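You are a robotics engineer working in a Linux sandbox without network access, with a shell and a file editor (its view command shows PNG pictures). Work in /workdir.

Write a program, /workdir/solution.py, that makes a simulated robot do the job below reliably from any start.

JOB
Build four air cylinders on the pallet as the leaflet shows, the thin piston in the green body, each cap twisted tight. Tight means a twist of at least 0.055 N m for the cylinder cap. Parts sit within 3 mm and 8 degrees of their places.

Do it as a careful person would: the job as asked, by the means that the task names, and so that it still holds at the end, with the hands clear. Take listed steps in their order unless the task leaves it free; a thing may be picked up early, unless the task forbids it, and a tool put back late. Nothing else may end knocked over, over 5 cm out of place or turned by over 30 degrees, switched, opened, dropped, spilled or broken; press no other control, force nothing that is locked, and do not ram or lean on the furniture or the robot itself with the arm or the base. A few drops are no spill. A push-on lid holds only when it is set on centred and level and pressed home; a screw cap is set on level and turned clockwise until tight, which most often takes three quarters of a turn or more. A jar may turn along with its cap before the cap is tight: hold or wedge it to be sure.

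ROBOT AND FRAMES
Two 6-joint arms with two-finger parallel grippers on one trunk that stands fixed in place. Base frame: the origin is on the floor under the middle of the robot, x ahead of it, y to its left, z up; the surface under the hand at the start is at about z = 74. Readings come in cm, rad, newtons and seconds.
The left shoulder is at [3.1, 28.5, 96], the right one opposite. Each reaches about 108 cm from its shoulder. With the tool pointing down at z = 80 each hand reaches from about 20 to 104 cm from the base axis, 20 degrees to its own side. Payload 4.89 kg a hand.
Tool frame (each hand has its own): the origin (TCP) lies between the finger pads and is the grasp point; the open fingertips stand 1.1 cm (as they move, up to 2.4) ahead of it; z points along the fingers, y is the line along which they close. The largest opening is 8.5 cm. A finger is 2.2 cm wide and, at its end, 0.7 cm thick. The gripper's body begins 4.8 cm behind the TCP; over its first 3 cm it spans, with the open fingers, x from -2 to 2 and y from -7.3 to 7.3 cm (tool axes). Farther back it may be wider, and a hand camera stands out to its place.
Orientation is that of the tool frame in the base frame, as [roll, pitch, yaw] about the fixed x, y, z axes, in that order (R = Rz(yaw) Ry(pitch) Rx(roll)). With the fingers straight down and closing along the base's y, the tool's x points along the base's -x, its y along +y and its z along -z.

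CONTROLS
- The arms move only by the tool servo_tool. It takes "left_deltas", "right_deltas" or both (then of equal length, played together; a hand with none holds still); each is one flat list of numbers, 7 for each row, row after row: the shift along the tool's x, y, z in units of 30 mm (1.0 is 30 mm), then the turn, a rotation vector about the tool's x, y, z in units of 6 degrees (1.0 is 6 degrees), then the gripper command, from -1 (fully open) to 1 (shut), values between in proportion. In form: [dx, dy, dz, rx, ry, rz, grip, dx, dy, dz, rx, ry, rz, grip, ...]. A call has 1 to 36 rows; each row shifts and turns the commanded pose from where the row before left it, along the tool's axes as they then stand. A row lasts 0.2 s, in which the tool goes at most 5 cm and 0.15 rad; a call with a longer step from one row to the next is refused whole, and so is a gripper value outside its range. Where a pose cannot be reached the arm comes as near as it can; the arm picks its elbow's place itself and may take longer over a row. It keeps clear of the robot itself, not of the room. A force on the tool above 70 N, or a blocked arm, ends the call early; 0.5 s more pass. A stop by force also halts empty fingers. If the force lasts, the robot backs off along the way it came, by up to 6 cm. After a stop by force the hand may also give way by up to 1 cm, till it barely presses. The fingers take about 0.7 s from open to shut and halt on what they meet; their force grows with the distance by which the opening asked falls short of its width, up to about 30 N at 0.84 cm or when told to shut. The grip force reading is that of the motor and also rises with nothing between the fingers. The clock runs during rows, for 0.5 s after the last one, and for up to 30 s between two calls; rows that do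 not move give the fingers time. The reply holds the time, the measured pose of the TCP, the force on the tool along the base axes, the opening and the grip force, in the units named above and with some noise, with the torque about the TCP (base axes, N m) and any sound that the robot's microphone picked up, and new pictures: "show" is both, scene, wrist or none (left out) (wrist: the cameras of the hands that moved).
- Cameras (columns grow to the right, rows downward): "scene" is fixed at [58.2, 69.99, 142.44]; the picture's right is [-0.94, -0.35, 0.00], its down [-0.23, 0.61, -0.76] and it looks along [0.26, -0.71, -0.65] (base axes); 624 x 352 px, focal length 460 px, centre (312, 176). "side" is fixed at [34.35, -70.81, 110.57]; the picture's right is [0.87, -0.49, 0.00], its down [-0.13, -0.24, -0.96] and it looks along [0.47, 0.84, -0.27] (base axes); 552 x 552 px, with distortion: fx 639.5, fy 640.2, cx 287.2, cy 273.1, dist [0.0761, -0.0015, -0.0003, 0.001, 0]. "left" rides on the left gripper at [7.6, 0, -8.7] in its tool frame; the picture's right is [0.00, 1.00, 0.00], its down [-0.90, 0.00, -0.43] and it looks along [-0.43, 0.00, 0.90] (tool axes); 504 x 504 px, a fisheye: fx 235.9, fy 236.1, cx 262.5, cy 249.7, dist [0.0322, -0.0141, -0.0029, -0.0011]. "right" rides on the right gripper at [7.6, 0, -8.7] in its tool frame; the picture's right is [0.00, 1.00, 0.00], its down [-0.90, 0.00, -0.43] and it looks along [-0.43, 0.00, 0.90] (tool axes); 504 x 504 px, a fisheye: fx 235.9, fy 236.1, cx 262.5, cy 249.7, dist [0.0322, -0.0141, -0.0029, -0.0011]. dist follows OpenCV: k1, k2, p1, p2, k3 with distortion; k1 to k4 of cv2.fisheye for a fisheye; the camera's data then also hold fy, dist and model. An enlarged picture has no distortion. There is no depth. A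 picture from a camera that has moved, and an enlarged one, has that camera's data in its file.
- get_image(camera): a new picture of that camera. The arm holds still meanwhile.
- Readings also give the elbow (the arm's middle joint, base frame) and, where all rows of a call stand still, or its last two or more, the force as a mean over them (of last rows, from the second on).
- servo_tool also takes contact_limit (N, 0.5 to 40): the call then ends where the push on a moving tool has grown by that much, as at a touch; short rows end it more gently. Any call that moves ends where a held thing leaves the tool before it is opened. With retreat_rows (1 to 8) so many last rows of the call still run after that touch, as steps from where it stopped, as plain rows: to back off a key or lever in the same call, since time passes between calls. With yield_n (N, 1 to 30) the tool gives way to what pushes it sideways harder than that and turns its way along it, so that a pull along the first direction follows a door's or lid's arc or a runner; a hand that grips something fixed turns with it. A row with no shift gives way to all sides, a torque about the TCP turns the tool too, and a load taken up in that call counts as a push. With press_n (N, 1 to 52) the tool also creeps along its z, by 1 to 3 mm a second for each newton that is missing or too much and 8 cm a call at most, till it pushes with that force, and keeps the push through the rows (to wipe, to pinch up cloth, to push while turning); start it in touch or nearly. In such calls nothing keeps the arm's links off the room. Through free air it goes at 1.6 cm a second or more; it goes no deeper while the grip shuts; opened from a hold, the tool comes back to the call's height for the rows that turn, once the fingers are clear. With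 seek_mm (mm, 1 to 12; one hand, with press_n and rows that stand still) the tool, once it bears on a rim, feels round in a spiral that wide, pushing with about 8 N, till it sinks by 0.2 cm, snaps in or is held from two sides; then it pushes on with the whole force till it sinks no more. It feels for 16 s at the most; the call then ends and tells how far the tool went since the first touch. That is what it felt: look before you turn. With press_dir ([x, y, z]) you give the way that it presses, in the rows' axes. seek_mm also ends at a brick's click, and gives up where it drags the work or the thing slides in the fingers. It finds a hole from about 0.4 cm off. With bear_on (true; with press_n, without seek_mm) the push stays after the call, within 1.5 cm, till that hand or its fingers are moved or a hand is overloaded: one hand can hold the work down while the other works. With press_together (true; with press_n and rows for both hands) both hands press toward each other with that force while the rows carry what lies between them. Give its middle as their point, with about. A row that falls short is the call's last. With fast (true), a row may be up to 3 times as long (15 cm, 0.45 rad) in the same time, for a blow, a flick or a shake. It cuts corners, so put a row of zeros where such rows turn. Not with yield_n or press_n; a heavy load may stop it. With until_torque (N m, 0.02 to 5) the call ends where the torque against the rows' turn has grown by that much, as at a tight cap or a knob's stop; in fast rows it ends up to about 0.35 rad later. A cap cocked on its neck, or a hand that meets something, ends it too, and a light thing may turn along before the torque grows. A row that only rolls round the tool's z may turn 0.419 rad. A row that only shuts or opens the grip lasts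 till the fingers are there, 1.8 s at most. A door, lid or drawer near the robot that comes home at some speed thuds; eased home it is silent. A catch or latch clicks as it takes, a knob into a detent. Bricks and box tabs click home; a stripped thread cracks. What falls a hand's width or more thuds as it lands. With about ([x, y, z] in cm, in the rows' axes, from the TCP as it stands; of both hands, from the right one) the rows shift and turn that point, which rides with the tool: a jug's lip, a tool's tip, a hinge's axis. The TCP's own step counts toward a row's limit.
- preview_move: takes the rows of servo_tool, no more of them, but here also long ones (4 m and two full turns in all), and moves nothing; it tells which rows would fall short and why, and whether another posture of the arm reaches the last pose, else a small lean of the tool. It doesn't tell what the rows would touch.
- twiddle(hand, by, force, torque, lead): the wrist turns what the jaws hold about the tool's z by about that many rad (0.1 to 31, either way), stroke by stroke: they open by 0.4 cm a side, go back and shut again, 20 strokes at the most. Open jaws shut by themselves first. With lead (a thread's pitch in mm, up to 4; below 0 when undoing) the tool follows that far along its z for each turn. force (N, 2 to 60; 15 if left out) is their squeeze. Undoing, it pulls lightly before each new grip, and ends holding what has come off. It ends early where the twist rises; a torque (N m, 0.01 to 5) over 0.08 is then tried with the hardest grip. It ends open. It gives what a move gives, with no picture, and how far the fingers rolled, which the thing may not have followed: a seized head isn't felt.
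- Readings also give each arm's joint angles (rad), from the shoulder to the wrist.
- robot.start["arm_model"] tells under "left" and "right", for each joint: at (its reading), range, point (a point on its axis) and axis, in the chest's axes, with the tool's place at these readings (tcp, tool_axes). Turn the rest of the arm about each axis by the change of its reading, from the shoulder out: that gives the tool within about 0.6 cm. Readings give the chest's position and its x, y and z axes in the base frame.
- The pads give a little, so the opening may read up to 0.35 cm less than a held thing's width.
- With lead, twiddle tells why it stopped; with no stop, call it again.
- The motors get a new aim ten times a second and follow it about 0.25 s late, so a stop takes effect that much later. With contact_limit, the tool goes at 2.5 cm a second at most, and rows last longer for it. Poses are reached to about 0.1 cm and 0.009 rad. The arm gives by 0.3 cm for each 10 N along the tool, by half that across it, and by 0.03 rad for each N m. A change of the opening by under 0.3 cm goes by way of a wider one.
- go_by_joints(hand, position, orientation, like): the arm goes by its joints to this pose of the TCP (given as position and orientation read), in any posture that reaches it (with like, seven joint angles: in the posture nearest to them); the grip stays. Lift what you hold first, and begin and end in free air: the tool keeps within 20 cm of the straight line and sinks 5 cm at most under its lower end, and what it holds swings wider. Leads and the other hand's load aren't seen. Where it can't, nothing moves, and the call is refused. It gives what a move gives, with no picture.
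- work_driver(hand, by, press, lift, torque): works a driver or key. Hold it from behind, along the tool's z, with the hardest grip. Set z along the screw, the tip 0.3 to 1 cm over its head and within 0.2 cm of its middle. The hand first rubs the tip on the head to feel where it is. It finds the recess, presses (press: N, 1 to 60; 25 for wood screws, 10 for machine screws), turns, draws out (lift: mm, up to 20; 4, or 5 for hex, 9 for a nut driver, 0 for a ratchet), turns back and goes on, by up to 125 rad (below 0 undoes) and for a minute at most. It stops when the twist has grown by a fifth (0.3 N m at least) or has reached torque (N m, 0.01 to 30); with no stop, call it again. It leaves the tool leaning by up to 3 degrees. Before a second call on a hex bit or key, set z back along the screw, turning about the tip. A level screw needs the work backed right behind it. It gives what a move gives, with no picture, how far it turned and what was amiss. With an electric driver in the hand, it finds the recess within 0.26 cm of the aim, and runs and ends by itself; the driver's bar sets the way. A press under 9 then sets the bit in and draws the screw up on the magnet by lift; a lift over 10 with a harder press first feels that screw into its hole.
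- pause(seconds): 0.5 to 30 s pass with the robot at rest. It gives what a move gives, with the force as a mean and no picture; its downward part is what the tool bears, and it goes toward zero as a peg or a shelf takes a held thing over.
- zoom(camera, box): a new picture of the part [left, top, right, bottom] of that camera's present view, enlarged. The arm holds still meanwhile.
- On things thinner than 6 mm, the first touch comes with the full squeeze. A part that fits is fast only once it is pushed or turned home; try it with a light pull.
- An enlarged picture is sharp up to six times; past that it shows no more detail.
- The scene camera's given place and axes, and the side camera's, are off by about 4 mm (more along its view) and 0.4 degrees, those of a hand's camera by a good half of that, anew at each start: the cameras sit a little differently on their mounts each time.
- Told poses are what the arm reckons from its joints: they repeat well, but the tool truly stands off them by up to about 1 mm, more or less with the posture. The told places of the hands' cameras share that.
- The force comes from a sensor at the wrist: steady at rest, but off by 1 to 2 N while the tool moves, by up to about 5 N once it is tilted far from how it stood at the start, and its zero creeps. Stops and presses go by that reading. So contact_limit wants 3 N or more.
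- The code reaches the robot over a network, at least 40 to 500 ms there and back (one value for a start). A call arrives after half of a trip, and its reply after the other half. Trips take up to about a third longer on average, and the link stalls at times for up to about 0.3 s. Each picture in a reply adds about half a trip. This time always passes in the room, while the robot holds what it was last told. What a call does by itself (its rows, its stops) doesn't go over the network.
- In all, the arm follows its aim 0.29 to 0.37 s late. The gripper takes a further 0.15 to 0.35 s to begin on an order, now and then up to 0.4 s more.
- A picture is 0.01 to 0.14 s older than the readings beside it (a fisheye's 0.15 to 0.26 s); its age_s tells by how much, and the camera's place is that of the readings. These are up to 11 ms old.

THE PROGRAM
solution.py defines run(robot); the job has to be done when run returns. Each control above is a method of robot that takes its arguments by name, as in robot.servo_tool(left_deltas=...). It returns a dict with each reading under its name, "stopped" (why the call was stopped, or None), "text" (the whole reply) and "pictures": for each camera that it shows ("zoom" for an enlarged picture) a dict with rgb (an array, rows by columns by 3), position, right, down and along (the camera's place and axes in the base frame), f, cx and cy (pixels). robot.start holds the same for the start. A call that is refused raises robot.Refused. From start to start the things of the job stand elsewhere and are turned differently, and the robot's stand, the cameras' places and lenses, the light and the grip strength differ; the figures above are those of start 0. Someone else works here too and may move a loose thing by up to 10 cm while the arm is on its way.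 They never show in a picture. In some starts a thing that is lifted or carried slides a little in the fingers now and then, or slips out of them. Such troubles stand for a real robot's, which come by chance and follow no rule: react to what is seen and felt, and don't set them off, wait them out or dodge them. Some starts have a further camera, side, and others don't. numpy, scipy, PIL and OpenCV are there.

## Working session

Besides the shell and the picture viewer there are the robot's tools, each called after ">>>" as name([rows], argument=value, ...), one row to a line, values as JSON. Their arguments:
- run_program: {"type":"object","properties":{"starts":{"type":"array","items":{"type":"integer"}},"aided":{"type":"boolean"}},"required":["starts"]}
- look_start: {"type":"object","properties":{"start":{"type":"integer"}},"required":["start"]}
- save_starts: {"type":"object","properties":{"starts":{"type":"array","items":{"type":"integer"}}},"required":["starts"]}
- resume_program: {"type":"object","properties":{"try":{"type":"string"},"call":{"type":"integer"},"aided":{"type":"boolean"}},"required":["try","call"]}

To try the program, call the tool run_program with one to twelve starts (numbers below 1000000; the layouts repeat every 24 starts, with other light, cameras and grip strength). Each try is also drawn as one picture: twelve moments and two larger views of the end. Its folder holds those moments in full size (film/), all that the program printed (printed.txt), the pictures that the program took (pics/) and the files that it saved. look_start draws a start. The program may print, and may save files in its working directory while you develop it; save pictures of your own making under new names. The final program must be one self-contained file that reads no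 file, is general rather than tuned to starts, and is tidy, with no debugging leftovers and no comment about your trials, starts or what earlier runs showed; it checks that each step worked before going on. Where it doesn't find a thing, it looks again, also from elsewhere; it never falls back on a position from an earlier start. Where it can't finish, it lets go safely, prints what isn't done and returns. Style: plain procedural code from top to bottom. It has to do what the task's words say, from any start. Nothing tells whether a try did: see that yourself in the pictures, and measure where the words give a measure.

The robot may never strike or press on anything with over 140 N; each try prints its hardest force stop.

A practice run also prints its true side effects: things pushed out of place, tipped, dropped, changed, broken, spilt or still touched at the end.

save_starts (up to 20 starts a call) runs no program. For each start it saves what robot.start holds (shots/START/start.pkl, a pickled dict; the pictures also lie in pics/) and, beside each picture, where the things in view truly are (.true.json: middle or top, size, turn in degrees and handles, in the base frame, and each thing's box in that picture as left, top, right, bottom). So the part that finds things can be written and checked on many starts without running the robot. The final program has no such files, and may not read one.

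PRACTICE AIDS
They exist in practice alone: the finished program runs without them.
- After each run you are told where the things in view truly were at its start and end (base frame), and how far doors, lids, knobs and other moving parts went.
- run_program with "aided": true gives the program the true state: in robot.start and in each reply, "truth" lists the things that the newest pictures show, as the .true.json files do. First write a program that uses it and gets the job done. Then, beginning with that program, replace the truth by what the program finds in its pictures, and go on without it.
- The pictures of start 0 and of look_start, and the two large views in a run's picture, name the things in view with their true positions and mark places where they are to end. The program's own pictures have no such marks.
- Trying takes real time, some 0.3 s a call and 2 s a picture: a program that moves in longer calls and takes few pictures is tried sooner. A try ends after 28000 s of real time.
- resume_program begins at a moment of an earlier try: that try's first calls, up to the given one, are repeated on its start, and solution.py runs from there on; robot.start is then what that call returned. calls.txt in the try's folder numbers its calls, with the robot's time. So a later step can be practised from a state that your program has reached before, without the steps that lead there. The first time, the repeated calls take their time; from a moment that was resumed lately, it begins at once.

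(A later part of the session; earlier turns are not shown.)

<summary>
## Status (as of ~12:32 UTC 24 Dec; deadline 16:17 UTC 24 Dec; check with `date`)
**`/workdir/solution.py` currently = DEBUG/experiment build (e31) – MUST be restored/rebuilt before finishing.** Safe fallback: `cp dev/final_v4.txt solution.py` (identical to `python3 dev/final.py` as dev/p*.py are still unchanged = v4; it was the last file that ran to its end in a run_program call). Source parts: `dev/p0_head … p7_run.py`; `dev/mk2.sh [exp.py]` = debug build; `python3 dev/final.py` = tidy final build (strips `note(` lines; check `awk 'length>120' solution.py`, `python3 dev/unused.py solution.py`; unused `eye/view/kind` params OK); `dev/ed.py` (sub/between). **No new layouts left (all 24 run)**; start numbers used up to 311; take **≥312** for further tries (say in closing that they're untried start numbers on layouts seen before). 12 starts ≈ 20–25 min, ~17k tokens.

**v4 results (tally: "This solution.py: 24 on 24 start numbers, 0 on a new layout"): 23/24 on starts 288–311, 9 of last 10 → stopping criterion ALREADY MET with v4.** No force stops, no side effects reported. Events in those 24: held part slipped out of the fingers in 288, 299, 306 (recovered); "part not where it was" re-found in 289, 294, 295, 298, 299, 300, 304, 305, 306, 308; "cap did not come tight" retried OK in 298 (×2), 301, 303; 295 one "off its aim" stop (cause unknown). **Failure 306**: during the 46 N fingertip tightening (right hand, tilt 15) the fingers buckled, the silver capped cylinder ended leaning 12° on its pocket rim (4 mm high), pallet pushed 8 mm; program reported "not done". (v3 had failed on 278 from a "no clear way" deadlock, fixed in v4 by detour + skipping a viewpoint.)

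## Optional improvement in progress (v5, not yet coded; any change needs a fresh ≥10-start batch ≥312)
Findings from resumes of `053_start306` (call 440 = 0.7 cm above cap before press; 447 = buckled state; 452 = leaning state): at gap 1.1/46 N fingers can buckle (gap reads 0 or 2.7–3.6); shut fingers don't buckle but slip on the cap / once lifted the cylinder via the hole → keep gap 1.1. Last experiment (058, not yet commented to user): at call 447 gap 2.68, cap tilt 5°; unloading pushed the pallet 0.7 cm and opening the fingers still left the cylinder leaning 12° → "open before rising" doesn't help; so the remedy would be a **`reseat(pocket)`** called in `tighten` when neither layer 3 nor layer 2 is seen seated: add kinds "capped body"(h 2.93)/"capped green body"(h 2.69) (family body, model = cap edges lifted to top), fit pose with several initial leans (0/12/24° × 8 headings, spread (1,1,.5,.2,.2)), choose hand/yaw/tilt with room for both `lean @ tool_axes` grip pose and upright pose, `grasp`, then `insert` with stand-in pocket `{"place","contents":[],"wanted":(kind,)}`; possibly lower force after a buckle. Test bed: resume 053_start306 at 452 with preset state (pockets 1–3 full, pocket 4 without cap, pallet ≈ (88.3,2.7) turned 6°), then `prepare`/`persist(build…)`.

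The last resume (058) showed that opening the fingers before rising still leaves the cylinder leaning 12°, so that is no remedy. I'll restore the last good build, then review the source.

```bash
cd /workdir && cp dev/final_v4.txt solution.py && wc -l solution.py dev/p*.py && cat dev/mk2.sh && cat dev/final.py && cat dev/ed.py && cat dev/p0_head.py
```

```text
  1516 solution.py
    80 dev/p0_head.py
   172 dev/p1_vision.py
   179 dev/p2_models.py
   151 dev/p3_motion.py
   172 dev/p4_survey.py
   278 dev/p5_plan.py
   482 dev/p6_steps.py
    39 dev/p7_run.py
  3069 total
#!/bin/bash
cat /workdir/dev/p[0-9]_*.py /workdir/dev/dbg.py "$@" > /workdir/solution.py
"""Builds the delivered solution.py from dev/p*.py without the note( lines."""
import glob, re, sys
text = "\n\n\n".join(open(f).read().strip("\n") for f in sorted(glob.glob("/workdir/dev/p[0-9]_*.py"))) + "\n"
text = "\n".join(l for l in text.split("\n") if not l.strip().startswith("note("))
open(sys.argv[1] if len(sys.argv) > 1 else "/workdir/solution.py", "w").write(text)
def sub(f,a,b,n=1):
    s=open(f).read(); assert a in s,(f,a); open(f,'w').write(s.replace(a,b,n))
def between(f,start,end,new):
    s=open(f).read(); i=s.index(start); j=s.index(end,i) if end else len(s); open(f,'w').write(s[:i]+new+s[j:])
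"""Build four air cylinders on the pallet: bodies, pistons, springs, then caps, each cap twisted tight.

The hand cameras are calibrated on the fingers and then survey the table. Each part is found by its colour, measured
by fitting a model of its edges, and measured again in the fingers, together with the opening that is to take it.
After any trouble the table is surveyed anew and the step is repeated. Lengths are in cm, in the base frame.
"""
from itertools import product

import cv2
import numpy as np
from scipy import ndimage
from scipy.spatial.transform import Rotation

UP = np.array([0.0, 0.0, 1.0])
TABLE = 74.0
CAMERA_PLACE = np.array([7.6, 0.0, -8.7])
CAMERA_AXES = np.array([[0, -0.9029, -0.4299], [1, 0, 0], [0, -0.4299, 0.9029]])
EDGE_TRUST = 0.1
CHANNELS = {"grey": lambda r, g, b: (r + g + b) / 3,
            "orange": lambda r, g, b: np.minimum(r - b, 1.5 * (r - g)),
            "green": lambda r, g, b: np.minimum(g - r, 2 * (g - b)),
            "blue": lambda r, g, b: b - g,
            "yellow": lambda r, g, b: np.minimum(g - b, r - b) - np.maximum(r - g, 0) / 2,
            "red": lambda r, g, b: r - g + 2 * np.minimum(b - g, 0),
            "pale": lambda r, g, b: 2 * np.minimum(np.minimum(r, g), b) - np.maximum(np.maximum(r, g), b)}
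LEAST_TINT = {"orange": 0.5, "green": 0.25, "blue": 0.38, "yellow": 0.1, "red": -0.05, "pale": 0.1}

# Each kind of part: height and radius (cm), and the channel in which it stands out.
PARTS = {"orange body": (2.5, 2.0, "orange"), "green body": (2.26, 2.0, "green"), "cap": (0.8, 2.0, "yellow"),
         "silver body": (2.5, 2.0, "pale"), "wide piston": (2.1, 0.98, "blue"), "thin piston": (2.1, 0.79, "yellow"),
         "spring": (1.45, 0.735, "red")}
ROD = 0.385
UPRIGHT = (1, 1, 0.01, 1e-4, 1e-4)
POCKET_RADIUS = 2.07
PALLET_TOP = 78.04
POCKET_DEPTH = 0.62
LABEL = (4.6, 0.25, 0.65, 2.6)

# The leaflet's arrangement, in the pallet's frame: x toward the label, y to the left of that.
POCKETS = [((3.315, 5.78), ("orange body", "wide piston", "spring", "cap")),
           ((3.315, -5.78), ("silver body", "wide piston", "spring", "cap")),
           ((-3.315, 5.78), ("green body", "thin piston", "spring", "cap")),
           ((-3.315, -5.78), ("orange body", "wide piston", "spring", "cap"))]

# How each family is gripped (cm): its width there, and how far under its top the fingertips reach.
GRIPS = {"body": (4.0, 1.15), "piston": (0.77, 0.6), "spring": (1.47, 0.5), "cap": (4.0, 0.46)}
LEAST_SHARE = {"body": 0.45, "piston": 0.55, "spring": 0.42, "cap": 0.4}
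CAP_SKIRT = 0.37
CAP_RISE = 0.43
BORE_FLOOR = 0.27
PISTON_HEAD = 0.42
PRESS_GAP = 1.1
TWIST = 0.075
GIVE = np.array([0.015, 0.015, 0.03])

SIDES = {"left": 1, "right": -1}
STRETCH = 81.2
# The hand and the obstacles are taken as larger than they are, so a little overlap is still tried, with care.
LEAST_ROOM = -1.2
CARRY_HEIGHT = 87.5
HOVER = 3.5
TILTS = range(-65, 36, 5)
# The gripper's body, camera and last wrist joint as spheres in the tool frame: x, y, z, radius.
HAND_BODY = [(0, 0, -7.5, 2.7), (0, 0, -11.5, 4.3), (0, 0, -15, 4.3), (0, 0, -19, 4.3), (0, 0, -24.2, 5.0),
             (7.6, 0, -9.5, 2.8), (5, 0, -11.5, 2.5), (-4, 0, -11, 2.0)]

CELL = 0.125
MAP_X, MAP_Y = np.arange(50, 118, CELL), np.arange(-56, 62, CELL)

state = {}


def unit(v):
    return v / np.maximum(np.linalg.norm(v, axis=-1, keepdims=True), 1e-9)


def family(kind):
    return kind.split()[-1]
```

```bash
cd /workdir && cat dev/p1*.py dev/p2*.py
```

```text
def project(view, points):
    q = (points - view["eye"]) @ view["axes"]
    return q[..., :2] / np.maximum(q[..., 2:], 1e-3) * view["f"] + view["centre"]


def sample(image, pixels):
    """Bilinear values at pixels; those outside the picture repeat its border."""
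    return ndimage.map_coordinates(image, [pixels[..., 1], pixels[..., 0]], order=1, mode="nearest")


def channel(view, name):
    """One grey picture in which things of the named colour are bright."""
    if name not in view:
        view[name] = cv2.GaussianBlur(CHANNELS[name](*cv2.split(view["rgb"])), (0, 0), 0.7)
    return view[name]


def image_normals(view, points, along, outward):
    """Pixels of edge points and the unit normals there, pointing to the edge's outer side."""
    pixels = project(view, points)
    t = project(view, points + 0.01 * along) - pixels
    n = unit(t[:, ::-1] * [-1, 1])
    side = np.sum((project(view, points + 0.01 * outward) - pixels) * n, axis=1)
    return pixels, n * np.where(side < 0, -1, 1)[:, None]


def placed(view, model, position, axes):
    """A model's visible edges at a pose: channel, points in its own frame, pixels and normals."""
    for name, points, along, outward in model(view, axes.T @ (view["eye"] - position)):
        pixels, normals = image_normals(view, position + points @ axes.T, along @ axes.T, outward @ axes.T)
        seen = sample(view["hidden"], pixels) == 0 if "hidden" in view else slice(None)
        yield name, points[seen], pixels[seen], normals[seen]


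def edge_scores(view, model, position, axes, shifts, step):
    """For positions shifted on a grid, how well the model's edges lie on the picture's."""
    blur = max(1.0, 0.45 * step * view["f"] / np.linalg.norm(view["eye"] - position))
    blur, total, count = round(blur, 1), np.zeros(len(shifts)), 0
    for name, points, _, normals in placed(view, model, position, axes):
        if (name, blur) not in view:
            smooth = cv2.GaussianBlur(channel(view, name), (0, 0), blur)
            g = np.dstack(np.gradient(smooth)[::-1]) * blur
            view[name, blur] = np.pad(g / (np.linalg.norm(g, axis=2, keepdims=True) + 2.0), ((1, 1), (1, 1), (0, 0)))
        g = view[name, blur]
        pixels = project(view, (position + points[::2] @ axes.T) + shifts[:, None])
        u = np.clip(np.rint(pixels).astype(int) + 1, 0, np.array(g.shape[1::-1]) - 1)
        total -= np.sum(g[u[..., 1], u[..., 0]] * normals[::2], axis=(1, 2))
        count += len(points[::2])
    return total / max(count, 1)


def best_shift(view, model, position, axes, shifts, step):
    scores = edge_scores(view, model, position, axes, shifts, step)
    return position + shifts[np.argmax(scores)], scores.max()


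def find_edges(image, pixels, normals, reach):
    """Along each normal, the steepest fall within reach: its offset in pixels and its strength."""
    t = np.arange(-reach - 3, reach + 3.01, 0.5)
    profiles = sample(image, pixels[:, None] + t[None, :, None] * normals[:, None])
    fall = -2 * ndimage.gaussian_filter1d(profiles, 1.6, axis=1, order=1, mode="nearest")[:, 5:-5]
    t = t[5:-5]
    peak = (fall[:, 1:-1] >= fall[:, :-2]) & (fall[:, 1:-1] > fall[:, 2:])
    k = np.argmax(np.where(peak, fall[:, 1:-1] * (1 - 0.5 * (t[1:-1] / reach) ** 2), -1), axis=1) + 1
    i = np.arange(len(pixels))
    a, b, c = fall[i, k - 1], fall[i, k], fall[i, k + 1]
    offset = t[k] + 0.25 * np.clip((a - c) / np.minimum(a - 2 * b + c, -1e-9), -1, 1)
    inside = np.all((pixels > 2) & (pixels < np.array(image.shape[::-1]) - 3), axis=1)
    return offset, np.where(peak[i, k - 1] & inside, b, 0)


def fit_model(views, model, position, axes, spread, reaches=(7, 4, 2.5, 2)):
    """Refine a pose until the model's edges lie on the pictures' edges.

    spread: how far the pose may be off, as three shifts (cm) and three turns (rad) in the base axes.
    Returns the pose and the share of the edges that was found.
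    """
    spread = np.array(spread, float)
    total = np.zeros(6)
    for reach in reaches:
        rows, offsets, weights = [], [], []
        for view in views:
            for name, points, pixels, normals in placed(view, model, position, axes):
                offset, strength = find_edges(channel(view, name), pixels, normals, reach)
                arms = points @ axes.T
                moves = [e + 0 * arms for e in np.eye(3)] + [np.cross(e, arms) for e in np.eye(3)]
                rows.append(np.column_stack([
                    np.sum((project(view, position + arms + 1e-4 * m) - pixels) * normals, axis=1) / 1e-4
                    for m in moves]))
                offsets.append(offset)
                weights.append(np.clip(strength / 2.5 - 0.2, 0, 1))
        rows, offsets, weights = np.vstack(rows), np.concatenate(offsets), np.concatenate(weights)
        step = np.zeros(6)
        for scale in np.geomspace(reach, reach / 4, 6):
            w = weights / (1 + ((offsets - rows @ step) / scale) ** 2) ** 2 * EDGE_TRUST
            step = np.linalg.solve(rows.T @ (rows * w[:, None]) + np.diag(spread ** -2.0),
                                   rows.T @ (w * offsets) - total / spread ** 2)
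        total += step
        position = position + step[:3]
        axes = Rotation.from_rotvec(step[3:]).as_matrix() @ axes
    tolerance = max(1.3, 0.02 * views[0]["f"] / np.linalg.norm(views[0]["eye"] - position))
    found = (np.abs(offsets - rows @ step) < tolerance) & (weights > 0.15)
    return position, axes, float(np.sum(found) / max(len(found), 20))


def ring(name, radius, height, sign=1, eye=None, side=0, count=72):
    """A level circle, bright inside (sign 1) or outside; side 1 keeps the arc that faces the eye, -1 the rest."""
    a = np.arange(count) * 2 * np.pi / count
    out = np.column_stack([np.cos(a), np.sin(a), 0 * a])
    if side:
        out = out[side * (out @ eye - radius) > 0]
    return name, out * radius + [0, 0, height], np.cross(UP, out), out * sign


def flanks(name, radius, low, high, eye, count=10):
    """The two straight lines of an upright cylinder's outline."""
    reach = np.hypot(eye[0], eye[1])
    count = count if reach > radius + 2 else 0
    half = np.arccos(min(1.0, radius / reach))
    a = np.arctan2(eye[1], eye[0]) + np.repeat([-half, half], count)
    out = np.column_stack([np.cos(a), np.sin(a), 0 * a])
    return name, out * radius + np.outer(np.tile(np.linspace(low, high, count), 2), UP), UP + 0 * out, out


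def tip_depth(gap):
    """How far the fingertips stand ahead of the TCP at an opening."""
    return np.sqrt(5.7 ** 2 - (gap / 2 - 0.58) ** 2) - 3.27


def finger_model(view, eye):
    """The edges of the two finger pads in the tool frame, at the opening of that view."""
    inner, base = view["gap"] / 2 + 0.004, tip_depth(view["gap"]) - 3.70
    edges = []
    for s in (-1, 1):
        for x, y, z, outward in ((1.095, 0.159, np.linspace(0.2, 3.0, 20), (0, -s, 0)),
                                 (1.095, 0.666, np.linspace(0.2, 2.3, 20), (0, s, 0)),
                                 (-1.095, 0.0, np.linspace(0.3, 3.0, 20), (0, s, 0)),
                                 (1.095, np.linspace(0.25, 0.6, 8), 0.0, (0, 0, -1)),
                                 (1.095, np.linspace(0.05, 0.6, 10), 3.381, (0, 0, -1))):
            points = np.column_stack(np.broadcast_arrays(x, s * (inner + y), base + z))
            outward = outward + 0 * points
            edges.append(("grey", points, np.cross(outward, [1, 0, 0]), outward))
    return edges


def grid(step, *ranges):
    """Shifts on a grid that reaches so far along x, y and z."""
    lines = [np.arange(-np.floor(r / step), np.floor(r / step) + 1) * step for r in ranges]
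    return np.stack(np.meshgrid(*lines), axis=-1).reshape(-1, 3)


def mount_from_fingers(views):
    """The camera's true place and axes in the tool frame, from pictures given in that frame."""
    position, axes = np.zeros(3), np.eye(3)
    for step, reach in ((0.12, 0.85), (0.04, 0.2)):
        position, _ = best_shift(views[0], finger_model, position, axes, grid(step, reach, reach, reach), step)
    position, axes, found = fit_model(views, finger_model, position, axes, [0.5] * 3 + [0.005] * 3, (10, 7, 4, 3, 2))
    return axes.T @ (views[0]["eye"] - position), axes.T @ views[0]["axes"], found


def finger_mask(view, position, axes, gap):
    """The part of a hand camera's picture that the fingers cover."""
    mask = np.zeros(view["rgb"].shape[:2], np.uint8)
    tip = tip_depth(gap)
    for s in (-1, 1):
        corners = np.array([[x, s * (gap / 2 + y), tip + z] for x in (-1.15, 1.15)
                            for y, z in ((-0.03, 0.03), (0.75, 0.03), (-0.03, -3.8), (2.4, -3.8), (1.6, -1.5))])
        pixels = project(view, position + corners @ axes.T)
        cv2.fillConvexPoly(mask, cv2.convexHull(np.rint(pixels).astype(np.int32)), 255)
    return mask


def body_edges(kind, eye):
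    top, radius, colour = PARTS[kind]
    bore = 0.885 if kind == "green body" else 1.075
    return [ring("grey", 1.232, top - 0.03), ring("grey", 1.722, top - 0.01, -1), ring("grey", bore, top - 0.02, -1),
            ring(colour, radius, top - 0.02)]


def piston_edges(kind, eye):
    _, radius, colour = PARTS[kind]
    name, points, along, outward = ring(colour, radius, 0.39, 1, eye, -1)
    sight = eye - points
    reach = np.clip(-np.sum(points[:, :2] * sight[:, :2], axis=1) / np.sum(sight[:, :2] ** 2, axis=1), 0,
                    1.7 / sight[:, 2])
    clear = np.linalg.norm((points + reach[:, None] * sight)[:, :2], axis=1) > ROD
    edges = [(name, points[clear], along[clear], outward[clear]), ring(colour, radius, 0.03, 1, eye, 1)]
    if np.hypot(eye[0], eye[1]) > 0.42 * eye[2]:
        edges.append(ring(colour, ROD, 2.03, 1, eye, -1, 36))
    return edges


def spring_edges(kind, eye):
    """Both sides of the coiled wire."""
    turns = np.linspace(0, 4.5, 130)
    a = 2 * np.pi * turns
    wire = np.column_stack([0.685 * np.cos(a), 0.685 * np.sin(a), np.interp(turns, [0.55, 3.95], [0.07, 1.4])])
    along = unit(np.gradient(wire, axis=0))
    across = unit(np.cross(along, eye - wire))
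    return [("red", wire + 0.05 * s * across, along, s * across) for s in (-1, 1)]


def cap_edges(kind, eye):
    return [ring("yellow", 2.0, 0.76, 1, count=108), ring("yellow", 0.5, 0.78, -1, count=36)]


def part_model(kind):
    """The edges of a part that stands upright with the middle of its foot at the origin."""
    edges = {"body": body_edges, "piston": piston_edges, "spring": spring_edges, "cap": cap_edges}[family(kind)]
    return lambda view, eye: edges(kind, eye)


def top_model(kind):
    """What shows of a piston or a spring that stands in a body."""
    if kind == "spring":
        return lambda view, eye: [(name, *(a[arrays[0][:, 2] > 1.05] for a in arrays))
                                  for name, *arrays in spring_edges(kind, eye)]
    return lambda view, eye: [ring(PARTS[kind][2], ROD - 0.02, 2.07, count=36)]


def cylinders(kind):
    """A part's outer shape as a stack of cylinders: the radius, the lower and the upper end of each."""
    height, radius, _ = PARTS[kind]
    if "piston" in kind:
        return [(radius, 0, PISTON_HEAD), (ROD, PISTON_HEAD, height)]
    return [(radius, CAP_SKIRT * (kind == "cap"), height)]


def extent(kind, direction):
    """How far a part reaches from its middle in a direction, which is given in the part's own axes."""
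    across, middle = np.hypot(direction[0], direction[1]), PARTS[kind][0] / 2
    return max(radius * across + (end - middle) * direction[2] for radius, *ends in cylinders(kind) for end in ends)


def outline_model(kind):
    """The outline of a part as it is seen from any side."""
    def model(view, eye):
        edges, colour = [], PARTS[kind][2]
        for radius, low, high in cylinders(kind):
            arcs = [ring(colour, radius - 0.01, z - 0.03 * s, 1, eye, np.sign(s * (z - eye[2])), int(45 * radius))
                    for z, s in ((low, -1), (high, 1))]
            sides = flanks(colour, radius, low + 0.05, high - 0.05, eye, int(7 * (high - low)))
            for (_, points, along, outward), end in zip((*arcs, sides), (-UP, UP, 0)):
                clear = np.ones(len(points), bool)
                for r, a, b in set(cylinders(kind)) - {(radius, low, high)}:
                    x, y, z = (points + np.arange(-2.5, 2.5, 0.07)[:, None, None] * unit(eye - points)).T
                    clear = ~np.any((np.hypot(x, y) < r) & (a < z) & (z < b), axis=1)
                edges.append((colour, points[clear], along[clear], (outward + end)[clear]))
        return edges
    return model


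def attitudes(kind):
    """The axes of a part that stands, leans or lies, as far as its outline tells these apart."""
    piston = "piston" in kind
    lying = [(106 if piston else 90, heading) for heading in range(0, 360 if piston else 180, 10)]
    leaning = product((22, 45, 68) + (87, 130, 155) * piston, range(0, 360, 30))
    return Rotation.from_euler("yz", [(0, 0), *lying, *leaning] + [(180, 0)] * piston, degrees=True).as_matrix()


def match_part(views, kind, model, axes, middles, step):
    """The best of many places for the middle of a part with these axes: its score in all views, its foot and axes."""
    feet = middles - PARTS[kind][0] / 2 * axes[:, 2]
    centre = feet.mean(axis=0)
    scores = sum(edge_scores(view, model, centre, axes, feet - centre, step) for view in views)
    return scores.max(), feet[np.argmax(scores)], axes


def contrast_at(view, points):
    grey = sample(channel(view, "grey"), project(view, points))
    return grey.std() / grey.mean()


def end_for_end(kind, foot, axes):
    """The other pose that gives a body, a spring or a cap the same outline."""
    _, low, high = cylinders(kind)[0]
    return foot + (low + high) * axes[:, 2], axes * [1, -1, -1]


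def right_way_round(views, kind, foot, axes):
    """Turn a pose end for end where need be: a body's closed end and a cap's top look plain, their other ends don't."""
    _, low, high = cylinders(kind)[0]
    poses = [(foot, axes), end_for_end(kind, foot, axes)]
    level, outward = (high, 1) if kind == "cap" else (low, -1)
    view, end = max(product(views, (0, 1)), key=lambda c: outward * unit(c[0]["eye"] - foot) @ poses[c[1]][1][:, 2])
    rings = np.array([ring("", radius, level)[1] for radius in np.arange(0.75, 1.8, 0.1)])
    pixels = project(view, poses[end][0] + rings @ poses[end][1].T)
    grey = sample(channel(view, "grey"), pixels)[:, ~sample(view["hidden"], pixels).any(axis=0)]
    ribs = np.median(np.abs(np.diff(np.log(grey + 5), axis=0)).max(axis=0)) if grey.size else 0
    note("  ribs %.3f" % ribs, end="")
    return poses[end if ribs < 0.15 else 1 - end]


def fit_fallen(views, kind, rests):
    """Find how a part lies that rests on one of many points: its foot, its axes and the share of its edges found."""
    model, reaches = outline_model(kind), (9, 6, 4, 2.5, 2)
    tries = [match_part(views, kind, model, axes, rests + extent(kind, -axes[2]) * UP, 0.25)
             for axes in attitudes(kind)]
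    if kind == "spring":
        _, foot, axes = max(tries, key=lambda t: t[0])
        middles = foot + PARTS[kind][0] / 2 * axes[:, 2] + grid(0.07, 0.28, 0.28, 0.21)
        model, reaches = part_model(kind), (5, 3, 2)
        tries = [match_part(views, kind, model, axes @ turned(spin), middles, 0.07)
                 for axes in attitudes(kind) for spin in np.arange(12) * np.pi / 6]
    fits = [fit_model(views, model, foot, axes, [0.3] * 3 + [0.2] * 3, reaches)
            for _, foot, axes in sorted(tries, key=lambda t: -t[0])[:8]]
    foot, axes, share = max(fits, key=lambda fit: fit[2])
    return *(right_way_round(views, kind, foot, axes) if family(kind) in ("body", "cap") else (foot, axes)), share


def pocket_model(view, eye):
    return [ring("grey", POCKET_RADIUS, 0, -1)]


def turned(angle):
    return Rotation.from_rotvec(angle * UP).as_matrix()


def fit_part(views, kind, position, axes, reach, spread):
    """Search a part within reach of a position, then fit it: its foot, its axes and the share found."""
    model = part_model(kind)
    spins = np.arange(16) * np.pi / 8 if kind == "spring" else [0.0]
    step = max(0.04, reach / 12)
    shifts = grid(step, reach, reach, 0)
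    tries = [(*best_shift(views[0], model, position, axes @ turned(a), shifts, step), a) for a in spins]
    if step > 0.04:
        position = max(tries, key=lambda t: t[1])[0]
        return fit_part(views, kind, position, axes, min(0.4, 2.5 * step), spread)
    position, _, spin = max(tries, key=lambda t: t[1])
    return fit_model(views, model, position, axes @ turned(spin), [*spread, 0.5 if kind == "spring" else 1e-4])


def rectangle(x, y, half_x, half_y, corner):
    """The sides of a level rectangle that is bright inside, up to so far from its corners."""
    edges = []
    for outward, half, length in (([1, 0, 0], half_x, half_y - corner), ([0, 1, 0], half_y, half_x - corner)):
        for s in (-1, 1):
            out = s * np.tile(outward, (int(6 * length) + 2, 1))
            along = np.cross(UP, out)
            points = [x, y, 0] + half * out + np.linspace(-length, length, len(out))[:, None] * along
            edges.append(("grey", points, along, out))
    return edges


def pallet_model(view, eye):
    """The pallet's top plate with its label, its middle hole and its empty pockets, from the middle of that plate."""
    name, points, along, outward = ring("grey", POCKET_RADIUS, 0, -1, count=40)
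    rims = [(name, points + [*p["seat"], 0], along, outward) for p in state["pockets"] if not p["contents"]]
    return rectangle(0, 0, 5.5, 8.3, 1.3) + rectangle(*LABEL, 0.1) + [ring("grey", 0.3, 0, -1, count=16)] + rims
```

```bash
cd /workdir && cat dev/p3*.py dev/p4*.py
```

```text
class Trouble(Exception):
    """A step did not go as it should."""


def call(control, **arguments):
    """Use a control that moves or waits, and keep its readings."""
    state["now"] = getattr(state["robot"], control)(**arguments)
    return state["now"]


def reading(hand, name):
    return np.array(state["now"][f"{hand}_{name}"], float)


def tool_pose(hand):
    return reading(hand, "position"), Rotation.from_euler("xyz", reading(hand, "orientation")).as_matrix()


def tool_axes(yaw, tilt):
    """Fingers down with the camera toward the robot, then leant away from the camera and turned (degrees)."""
    return Rotation.from_euler("yz", [-tilt, yaw], degrees=True).as_matrix() @ np.diag([-1.0, 1.0, -1.0])


def yaw_and_tilt(axes):
    return np.degrees([np.arctan2(-axes[0, 1], axes[1, 1]), np.arctan2(-axes[2, 0], -axes[2, 2])])


def follow(hand, poses, settle=1, **options):
    """Send the tool through poses, one row each. Returns why it stopped early, or None."""
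    rows = []
    position, axes = state["aim"][hand]
    for goal, goal_axes in poses + poses[-1:] * settle:
        turn = Rotation.from_matrix(axes.T @ goal_axes).as_rotvec(degrees=True)
        rows.append([*(axes.T @ (goal - position) / 3), *(turn / 6), state["grip"][hand]])
        position, axes = goal, goal_axes
    for first in range(0, len(rows), 36):
        deltas = np.ravel(rows[first:first + 36]).tolist()
        reply = call("servo_tool", show="none", **{f"{hand}_deltas": deltas}, **options)
        stopped = reply["stopped"] or ("out of reach" if "out of reach" in reply["text"] else None)
        if stopped:
            break
    if stopped or "press_n" in options:
        position, axes = tool_pose(hand)
    if "press_n" in options:
        position = position - axes @ (GIVE * (axes.T @ reading(hand, "ft_force")))
    state["aim"][hand] = (position, axes)
    return stopped


def line(start, goal, step=4.0, turn=0.13):
    """Poses along the straight way between two poses."""
    rotation = Rotation.from_matrix(start[1].T @ goal[1]).as_rotvec()
    count = int(np.ceil(max(1, np.linalg.norm(goal[0] - start[0]) / step, np.linalg.norm(rotation) / turn)))
    return [(start[0] + t * (goal[0] - start[0]), start[1] @ Rotation.from_rotvec(t * rotation).as_matrix())
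            for t in np.arange(1, count + 1) / count]


def glide(hand, poses, **options):
    """Follow poses through free air and check the arrival. The tracked aim is drawn toward the measured pose."""
    stopped = follow(hand, poses, **options)
    if np.linalg.norm(tool_pose(hand)[0] - poses[-1][0]) > 0.3:
        call("pause", seconds=0.5)
    (goal, goal_axes), (stands, axes) = poses[-1], tool_pose(hand)
    off = Rotation.from_matrix(goal_axes.T @ axes).as_rotvec()
    if stopped or np.linalg.norm(stands - goal) > 0.6 or np.linalg.norm(off) > 0.04:
        state["aim"][hand] = (stands, axes)
        note("glide failed", hand, stopped, goal, stands, off, extra(state["now"]))
        raise Trouble(f"the {hand} hand did not arrive ({stopped or 'off its aim'})")
    state["aim"][hand] = (goal + 0.4 * (stands - goal), goal_axes @ Rotation.from_rotvec(0.4 * off).as_matrix())


def move(hand, position, axes=None, step=4.0):
    aim = state["aim"][hand]
    glide(hand, line(aim, (position, aim[1] if axes is None else axes), step))


def rise(hand, by):
    """Go straight up, and go on where the call ends because the fingers leave what they touched."""
    goal = (tool_pose(hand)[0] + by * UP, state["aim"][hand][1])
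    for _ in range(3):
        stopped = follow(hand, line(state["aim"][hand], goal, 1.0))
        if not stopped and np.linalg.norm(tool_pose(hand)[0] - goal[0]) < 0.3:
            break
        state["aim"][hand] = tool_pose(hand)


def lower(hand, by, step=0.15, limit=4):
    """Go slowly straight down. Returns whether something was touched on the way."""
    position, axes = state["aim"][hand]
    return bool(follow(hand, line((position, axes), (position - by * UP, axes), step), contact_limit=limit))


def downward(hand):
    """The way in the tool's axes along which a press pushes straight down, allowing for how the arm gives."""
    return unit(GIVE * -state["aim"][hand][1][2]).tolist()


def set_gap(hand, gap):
    grip = float(np.clip(1 - 2 * gap / 8.5, -1, 1))
    if grip != state["grip"][hand]:
        state["grip"][hand] = grip
        follow(hand, [state["aim"][hand]], settle=3)
    return float(reading(hand, "finger_gap"))


def look(hand, point, radius):
    """An enlarged picture from a hand's camera of all that lies within radius of a point."""
    position, axes = tool_pose(hand)
    place, mount = state["mount"][hand]
    eye, camera = position + axes @ place, axes @ mount
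    lens = state["lens"][hand]
    q = (point - eye) @ camera
    angle = np.arctan2(np.hypot(q[0], q[1]), q[2])
    bent = angle * np.polyval([*lens["dist"][::-1], 1], angle ** 2)
    half = np.clip(lens["f"] * np.arcsin(min(0.9, radius / np.linalg.norm(q))), 32, 200)
    middle = np.clip(lens["f"] * bent * unit(q[:2]) + [lens["cx"], lens["cy"]], half, 503 - half)
    box = np.rint([*(middle - half), *(middle + half)]).astype(int).tolist()
    picture = state["robot"].zoom(camera=hand, box=box)["pictures"]["zoom"]
    view = {"rgb": picture["rgb"].astype(np.float32), "eye": eye, "axes": camera, "f": picture["f"],
            "centre": np.array([picture["cx"], picture["cy"]]), "gap": float(reading(hand, "finger_gap"))}
    view["hidden"] = finger_mask(view, position, axes, view["gap"])
    return view


def calibrate(hand):
    """Find how the hand's camera sits on its mount from the edges of the finger pads."""
    views = []
    for gap, radius in ((5, 3.85), (2, 2.45)):
        set_gap(hand, gap)
        position, axes = tool_pose(hand)
        view = look(hand, position, radius)
        del view["hidden"]
        views.append({**view, "eye": axes.T @ (view["eye"] - position), "axes": axes.T @ view["axes"]})
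    place, mount, found = mount_from_fingers(views)
    note("calib", hand, place - CAMERA_PLACE, found)
    if found > 0.6:
        state["mount"][hand] = (place, mount)
    return found > 0.6


def begin(robot):
    state.update(robot=robot, now=robot.start, aim={}, grip={}, mount={}, lens={}, held=None, hand=None, trouble=None,
                 parts=[], pallet=None, fixed=np.zeros((0, 4)), mapped=False, failed=[],
                 pockets=[{"seat": seat, "wanted": wanted, "contents": [], "tight": False} for seat, wanted in POCKETS])
    for hand in SIDES:
        state["aim"][hand] = tool_pose(hand)
        state["grip"][hand] = -1.0
        state["mount"][hand] = (CAMERA_PLACE, CAMERA_AXES)
        state["lens"][hand] = robot.get_image(camera=hand)["pictures"][hand]


def top_view(view, height):
    """A picture redrawn on a level plane, on the grid MAP_X by MAP_Y, and where it is valid."""
    points = np.dstack(np.broadcast_arrays(MAP_X[:, None], MAP_Y[None, :], height))
    pixels = project(view, points).astype(np.float32)
    rgb = cv2.remap(view["rgb"], pixels, None, cv2.INTER_LINEAR, borderMode=cv2.BORDER_REPLICATE)
    hidden = cv2.remap(view["hidden"], pixels, None, cv2.INTER_NEAREST, borderValue=255)
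    return rgb, hidden == 0


def disc(outer, inner=-1.0):
    """A kernel that takes the mean over a disc or a ring."""
    r = np.hypot(*np.meshgrid(*[np.arange(-int(outer / CELL), int(outer / CELL) + 1) * CELL] * 2))
    kernel = ((r <= outer) & (r > inner)).astype(np.float32)
    return kernel / kernel.sum()


def spots(view, kind, ground):
    """Places on a level where something of a part's colour and size stands out: (contrast, foot)."""
    height, radius, colour = PARTS[kind]
    rgb, valid = top_view(view, ground + (0.4 if "piston" in kind else 0.8 * height))
    brightness = np.maximum(rgb.mean(axis=2), 25)
    if colour == "pale":
        tint = ndimage.gaussian_gradient_magnitude(np.log(brightness), 0.8) * 2.5
    else:
        tint = CHANNELS[colour](*cv2.split(rgb)) / brightness
    coloured = np.clip((tint - LEAST_TINT[colour]) / 0.25, 0, 1)
    inside = cv2.filter2D(coloured, -1, disc(radius, 0.9 if "body" in kind else -1))
    contrast = inside - 1.5 * cv2.filter2D(coloured, -1, disc(radius + 1.3, radius + 0.4))
    valid = ndimage.minimum_filter(valid, int(2 * radius / CELL) + 3)
    peaks = valid & (contrast == ndimage.maximum_filter(contrast, int(3 / CELL))) & (contrast > 0.15)
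    return [(contrast[i, j], np.array([MAP_X[i], MAP_Y[j], ground])) for i, j in np.argwhere(peaks)]


def middle_of(part):
    return part["foot"] + PARTS[part["kind"]][0] / 2 * part["axes"][:, 2]


def parts_at(place, parts, margin):
    return [p for p in parts if np.linalg.norm((middle_of(p) - place)[:2]) < PARTS[p["kind"]][1] + margin]


def on_leaflet(place):
    return np.hypot(*(state["leaflets"][:, :2] - place[:2]).T).min() < 1


def find_parts(views, kind):
    """The parts of a kind that stand on the table apart from the known ones, the surest first."""
    found = []
    for contrast, foot, view in sorted([(*s, v) for v in views for s in spots(v, kind, TABLE)], key=lambda s: -s[0]):
        if parts_at(foot, state["parts"] + found, 0.9) or on_leaflet(foot) or on_pallet(foot, 0):
            continue
        foot, axes, share = fit_part([view], kind, foot, np.eye(3), 0.6, UPRIGHT)
        if share > (0.3 if kind == "spring" else 0.6):
            found.append({"kind": kind, "foot": foot, "axes": axes, "score": share + contrast})
    return sorted(found, key=lambda p: -p["score"])


def foot_in(pocket, layer):
    """Where the foot of a layer's part stands once it is in its pocket."""
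    levels = (0, BORE_FLOOR, BORE_FLOOR + PISTON_HEAD, PARTS[pocket["wanted"][0]][0] - CAP_SKIRT)
    return pocket["place"] + (levels[layer] - POCKET_DEPTH) * UP


def without_known(view, kind):
    """A copy of a view in which the known parts of a kind's colour, loose or built in, are painted over."""
    known = [(p["kind"], p["foot"], p["axes"]) for p in state["parts"]]
    for pocket in state["pockets"]:
        known += [(built, foot_in(pocket, layer), np.eye(3)) for layer, built in enumerate(pocket["contents"])]
    rgb, ground = view["rgb"].copy(), np.median(view["rgb"], axis=(0, 1)).tolist()
    for other, foot, axes in known:
        for radius, *ends in cylinders(other) * (PARTS[other][2] == PARTS[kind][2]):
            outline = foot + np.vstack([ring("", radius + 0.2, z)[1] for z in ends]) @ axes.T
            if np.all((outline - view["eye"]) @ view["axes"][:, 2] > 1):
                cv2.fillConvexPoly(rgb, cv2.convexHull(np.rint(project(view, outline)).astype(np.int32)), ground)
    return {"rgb": rgb, **{name: view[name] for name in ("eye", "axes", "f", "centre", "hidden")}}


def likely_places(views, kind, near):
    """Places on the table or the pallet where a part that went astray near a point may lie, the likeliest first."""
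    rated, places = [], []
    for view, ground in product([without_known(view, kind) for view in views], (TABLE, PALLET_TOP)):
        for contrast, place in spots(view, kind, ground):
            crossing = place + (view["eye"] - place) * (PALLET_TOP + 1 - ground) / (view["eye"][2] - ground)
            if on_pallet(crossing, 0) == (ground > TABLE) and not on_leaflet(place):
                filled = any(p["contents"] and np.linalg.norm(p["place"] - place) < 2.5 for p in state["pockets"])
                taken = filled or bool(parts_at(place, state["parts"], 0.9))
                rated.append((contrast - 0.015 * np.linalg.norm((place - near)[:2]) - 0.4 * taken, place))
    for _, place in sorted(rated, key=lambda r: -r[0]):
        if all(np.linalg.norm(place - p) > 2.2 for p in places):
            places.append(place)
    return places


def on_pallet(points, margin):
    position, axes = state["pallet"]
    return np.all(np.abs((points[..., :2] - position[:2]) @ axes[:2, :2]) < np.add([6.1, 8.8], margin), axis=-1)


def plan_view(views, height):
    """All pictures merged on a level plane, as a view from far above."""
    total, weight = 0.0, 1e-6
    for view in views:
        rgb, valid = top_view(view, height)
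        share = np.minimum(ndimage.distance_transform_edt(valid), 40)[..., None] * view["f"] ** 2
        total, weight = total + rgb * share, weight + share
    return {"rgb": (total / weight).astype(np.float32), "eye": np.array([MAP_X[0], MAP_Y[0], height + 1000]),
            "axes": np.array([[0, 1, 0], [1, 0, 0], [0, 0, -1.0]]), "f": 1000 / CELL, "centre": np.zeros(2)}


def find_pallet(plan):
    """The middle of the pallet's plate, its axes and the share of its edges found; near its last place if known."""
    middle, axes = state["pallet"] or (np.array([84, 6, PALLET_TOP]), np.eye(3))
    shifts, most = (grid(0.4, 11, 11, 0), 48) if state["pallet"] else (grid(0.6, 15, 26, 0), 90)
    tries = [(*best_shift(plan, pallet_model, middle, axes @ turned(a), shifts, 0.5), a)
             for a in np.radians(np.arange(-most, most, 6))]
    position, _, angle = max(tries, key=lambda t: t[1])
    spread = (1, 1, 1e-4, 1e-5, 1e-5, 0.1)
    return fit_model([plan], pallet_model, position, axes @ turned(angle), spread, (6, 4, 2.5, 2))


def table_edge(views, beyond):
    """The y of the table's left edge, which is the first long line along x to the left of beyond."""
    for view in views:
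        rgb, valid = top_view(view, TABLE)
        slope = ndimage.gaussian_filter(np.log(rgb + 10), (2, 1.5, 0), order=(0, 1, 0))
        rows = (MAP_X > 66) & (MAP_X < 82)
        line_strength = np.linalg.norm(np.median(slope[rows], axis=0), axis=1)
        lines = (line_strength > 0.01) & valid[rows].all(axis=0) & (MAP_Y > beyond) & (MAP_Y < beyond + 30)
        if lines.any():
            return MAP_Y[np.argmax(lines)]
    return beyond + 2


def as_posts(top):
    """A map of heights as upright posts 1 cm apart: x, y, radius, top."""
    top = ndimage.maximum_filter(top, 5)[2::8, 2::8]
    i, j = np.nonzero(top > 0)
    return np.column_stack([MAP_X[2::8][i], MAP_Y[2::8][j], np.full(len(i), 0.55), top[i, j]])


def find_leaflets(views):
    """The leaflets, which lean back from where warm paper begins behind the pallet, as posts."""
    middle = state["pallet"][0]
    rgb = plan_view(views, TABLE)["rgb"] + 5
    warmth = cv2.blur(np.log(rgb[..., 0] / rgb[..., 2]), (5, 3))
    change = np.roll(warmth, -4, axis=0) - np.roll(warmth, 4, axis=0)
    edge = (change > 0.14) & (change < 0.6) & (np.abs(MAP_X - middle[0] - 12) < 5)[:, None]
    edge = ndimage.binary_opening(edge, np.ones((2, 40)))
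    starts = np.where(edge.any(axis=0), MAP_X[np.argmax(edge, axis=0)] + 0.3, np.inf)
    behind = np.abs(MAP_Y - middle[1]) < 14
    starts[behind] = np.minimum(starts[behind], min(starts[np.abs(MAP_Y - middle[1]) < 20].min(), middle[0] + 11))
    depth = MAP_X[:, None] - np.where(starts < ndimage.minimum_filter(starts, 160) + 2.5, starts, np.inf)
    return as_posts(np.where((depth > 0.3) & (depth < 17), np.minimum(TABLE + 1.96 * depth, 100.5), 0))


def find_others(views):
    """The cabinet beside the table and the things of the next workplace, as posts."""
    points = np.dstack(np.meshgrid(MAP_X, MAP_Y, indexing="ij"))
    middle = state["pallet"][0]
    thing, seen = np.all(points < [middle[0] + 8, middle[1] - 12], axis=2), False
    for part in state["parts"]:
        thing &= np.linalg.norm(points - middle_of(part)[:2], axis=2) > PARTS[part["kind"]][1] + 1.0
    for view in views:
        rgb, valid = top_view(view, TABLE)
        shade = np.log(rgb + 5)
        ground = ndimage.median_filter(shade[::8, ::8], (13, 13, 1)).repeat(8, axis=0).repeat(8, axis=1)
        tape = ndimage.maximum_filter(CHANNELS["yellow"](*cv2.split(rgb)) > 0.3 * rgb.mean(axis=2), 7)
        thing &= ndimage.grey_closing((np.abs(shade - ground).max(axis=2) > 0.2) & ~tape, 13) | ~valid
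        seen = seen | valid
    top = np.where(ndimage.grey_opening(thing & seen & (points[..., 0] > 62), 10), TABLE + 8.3, 0)
    edge = table_edge(views, max([middle[1] + 12] + [p["foot"][1] + 2.5 for p in state["parts"]]))
    return as_posts(np.where(np.abs(points[..., 1] - edge - 12.8) < 9, 90.7, top))
```

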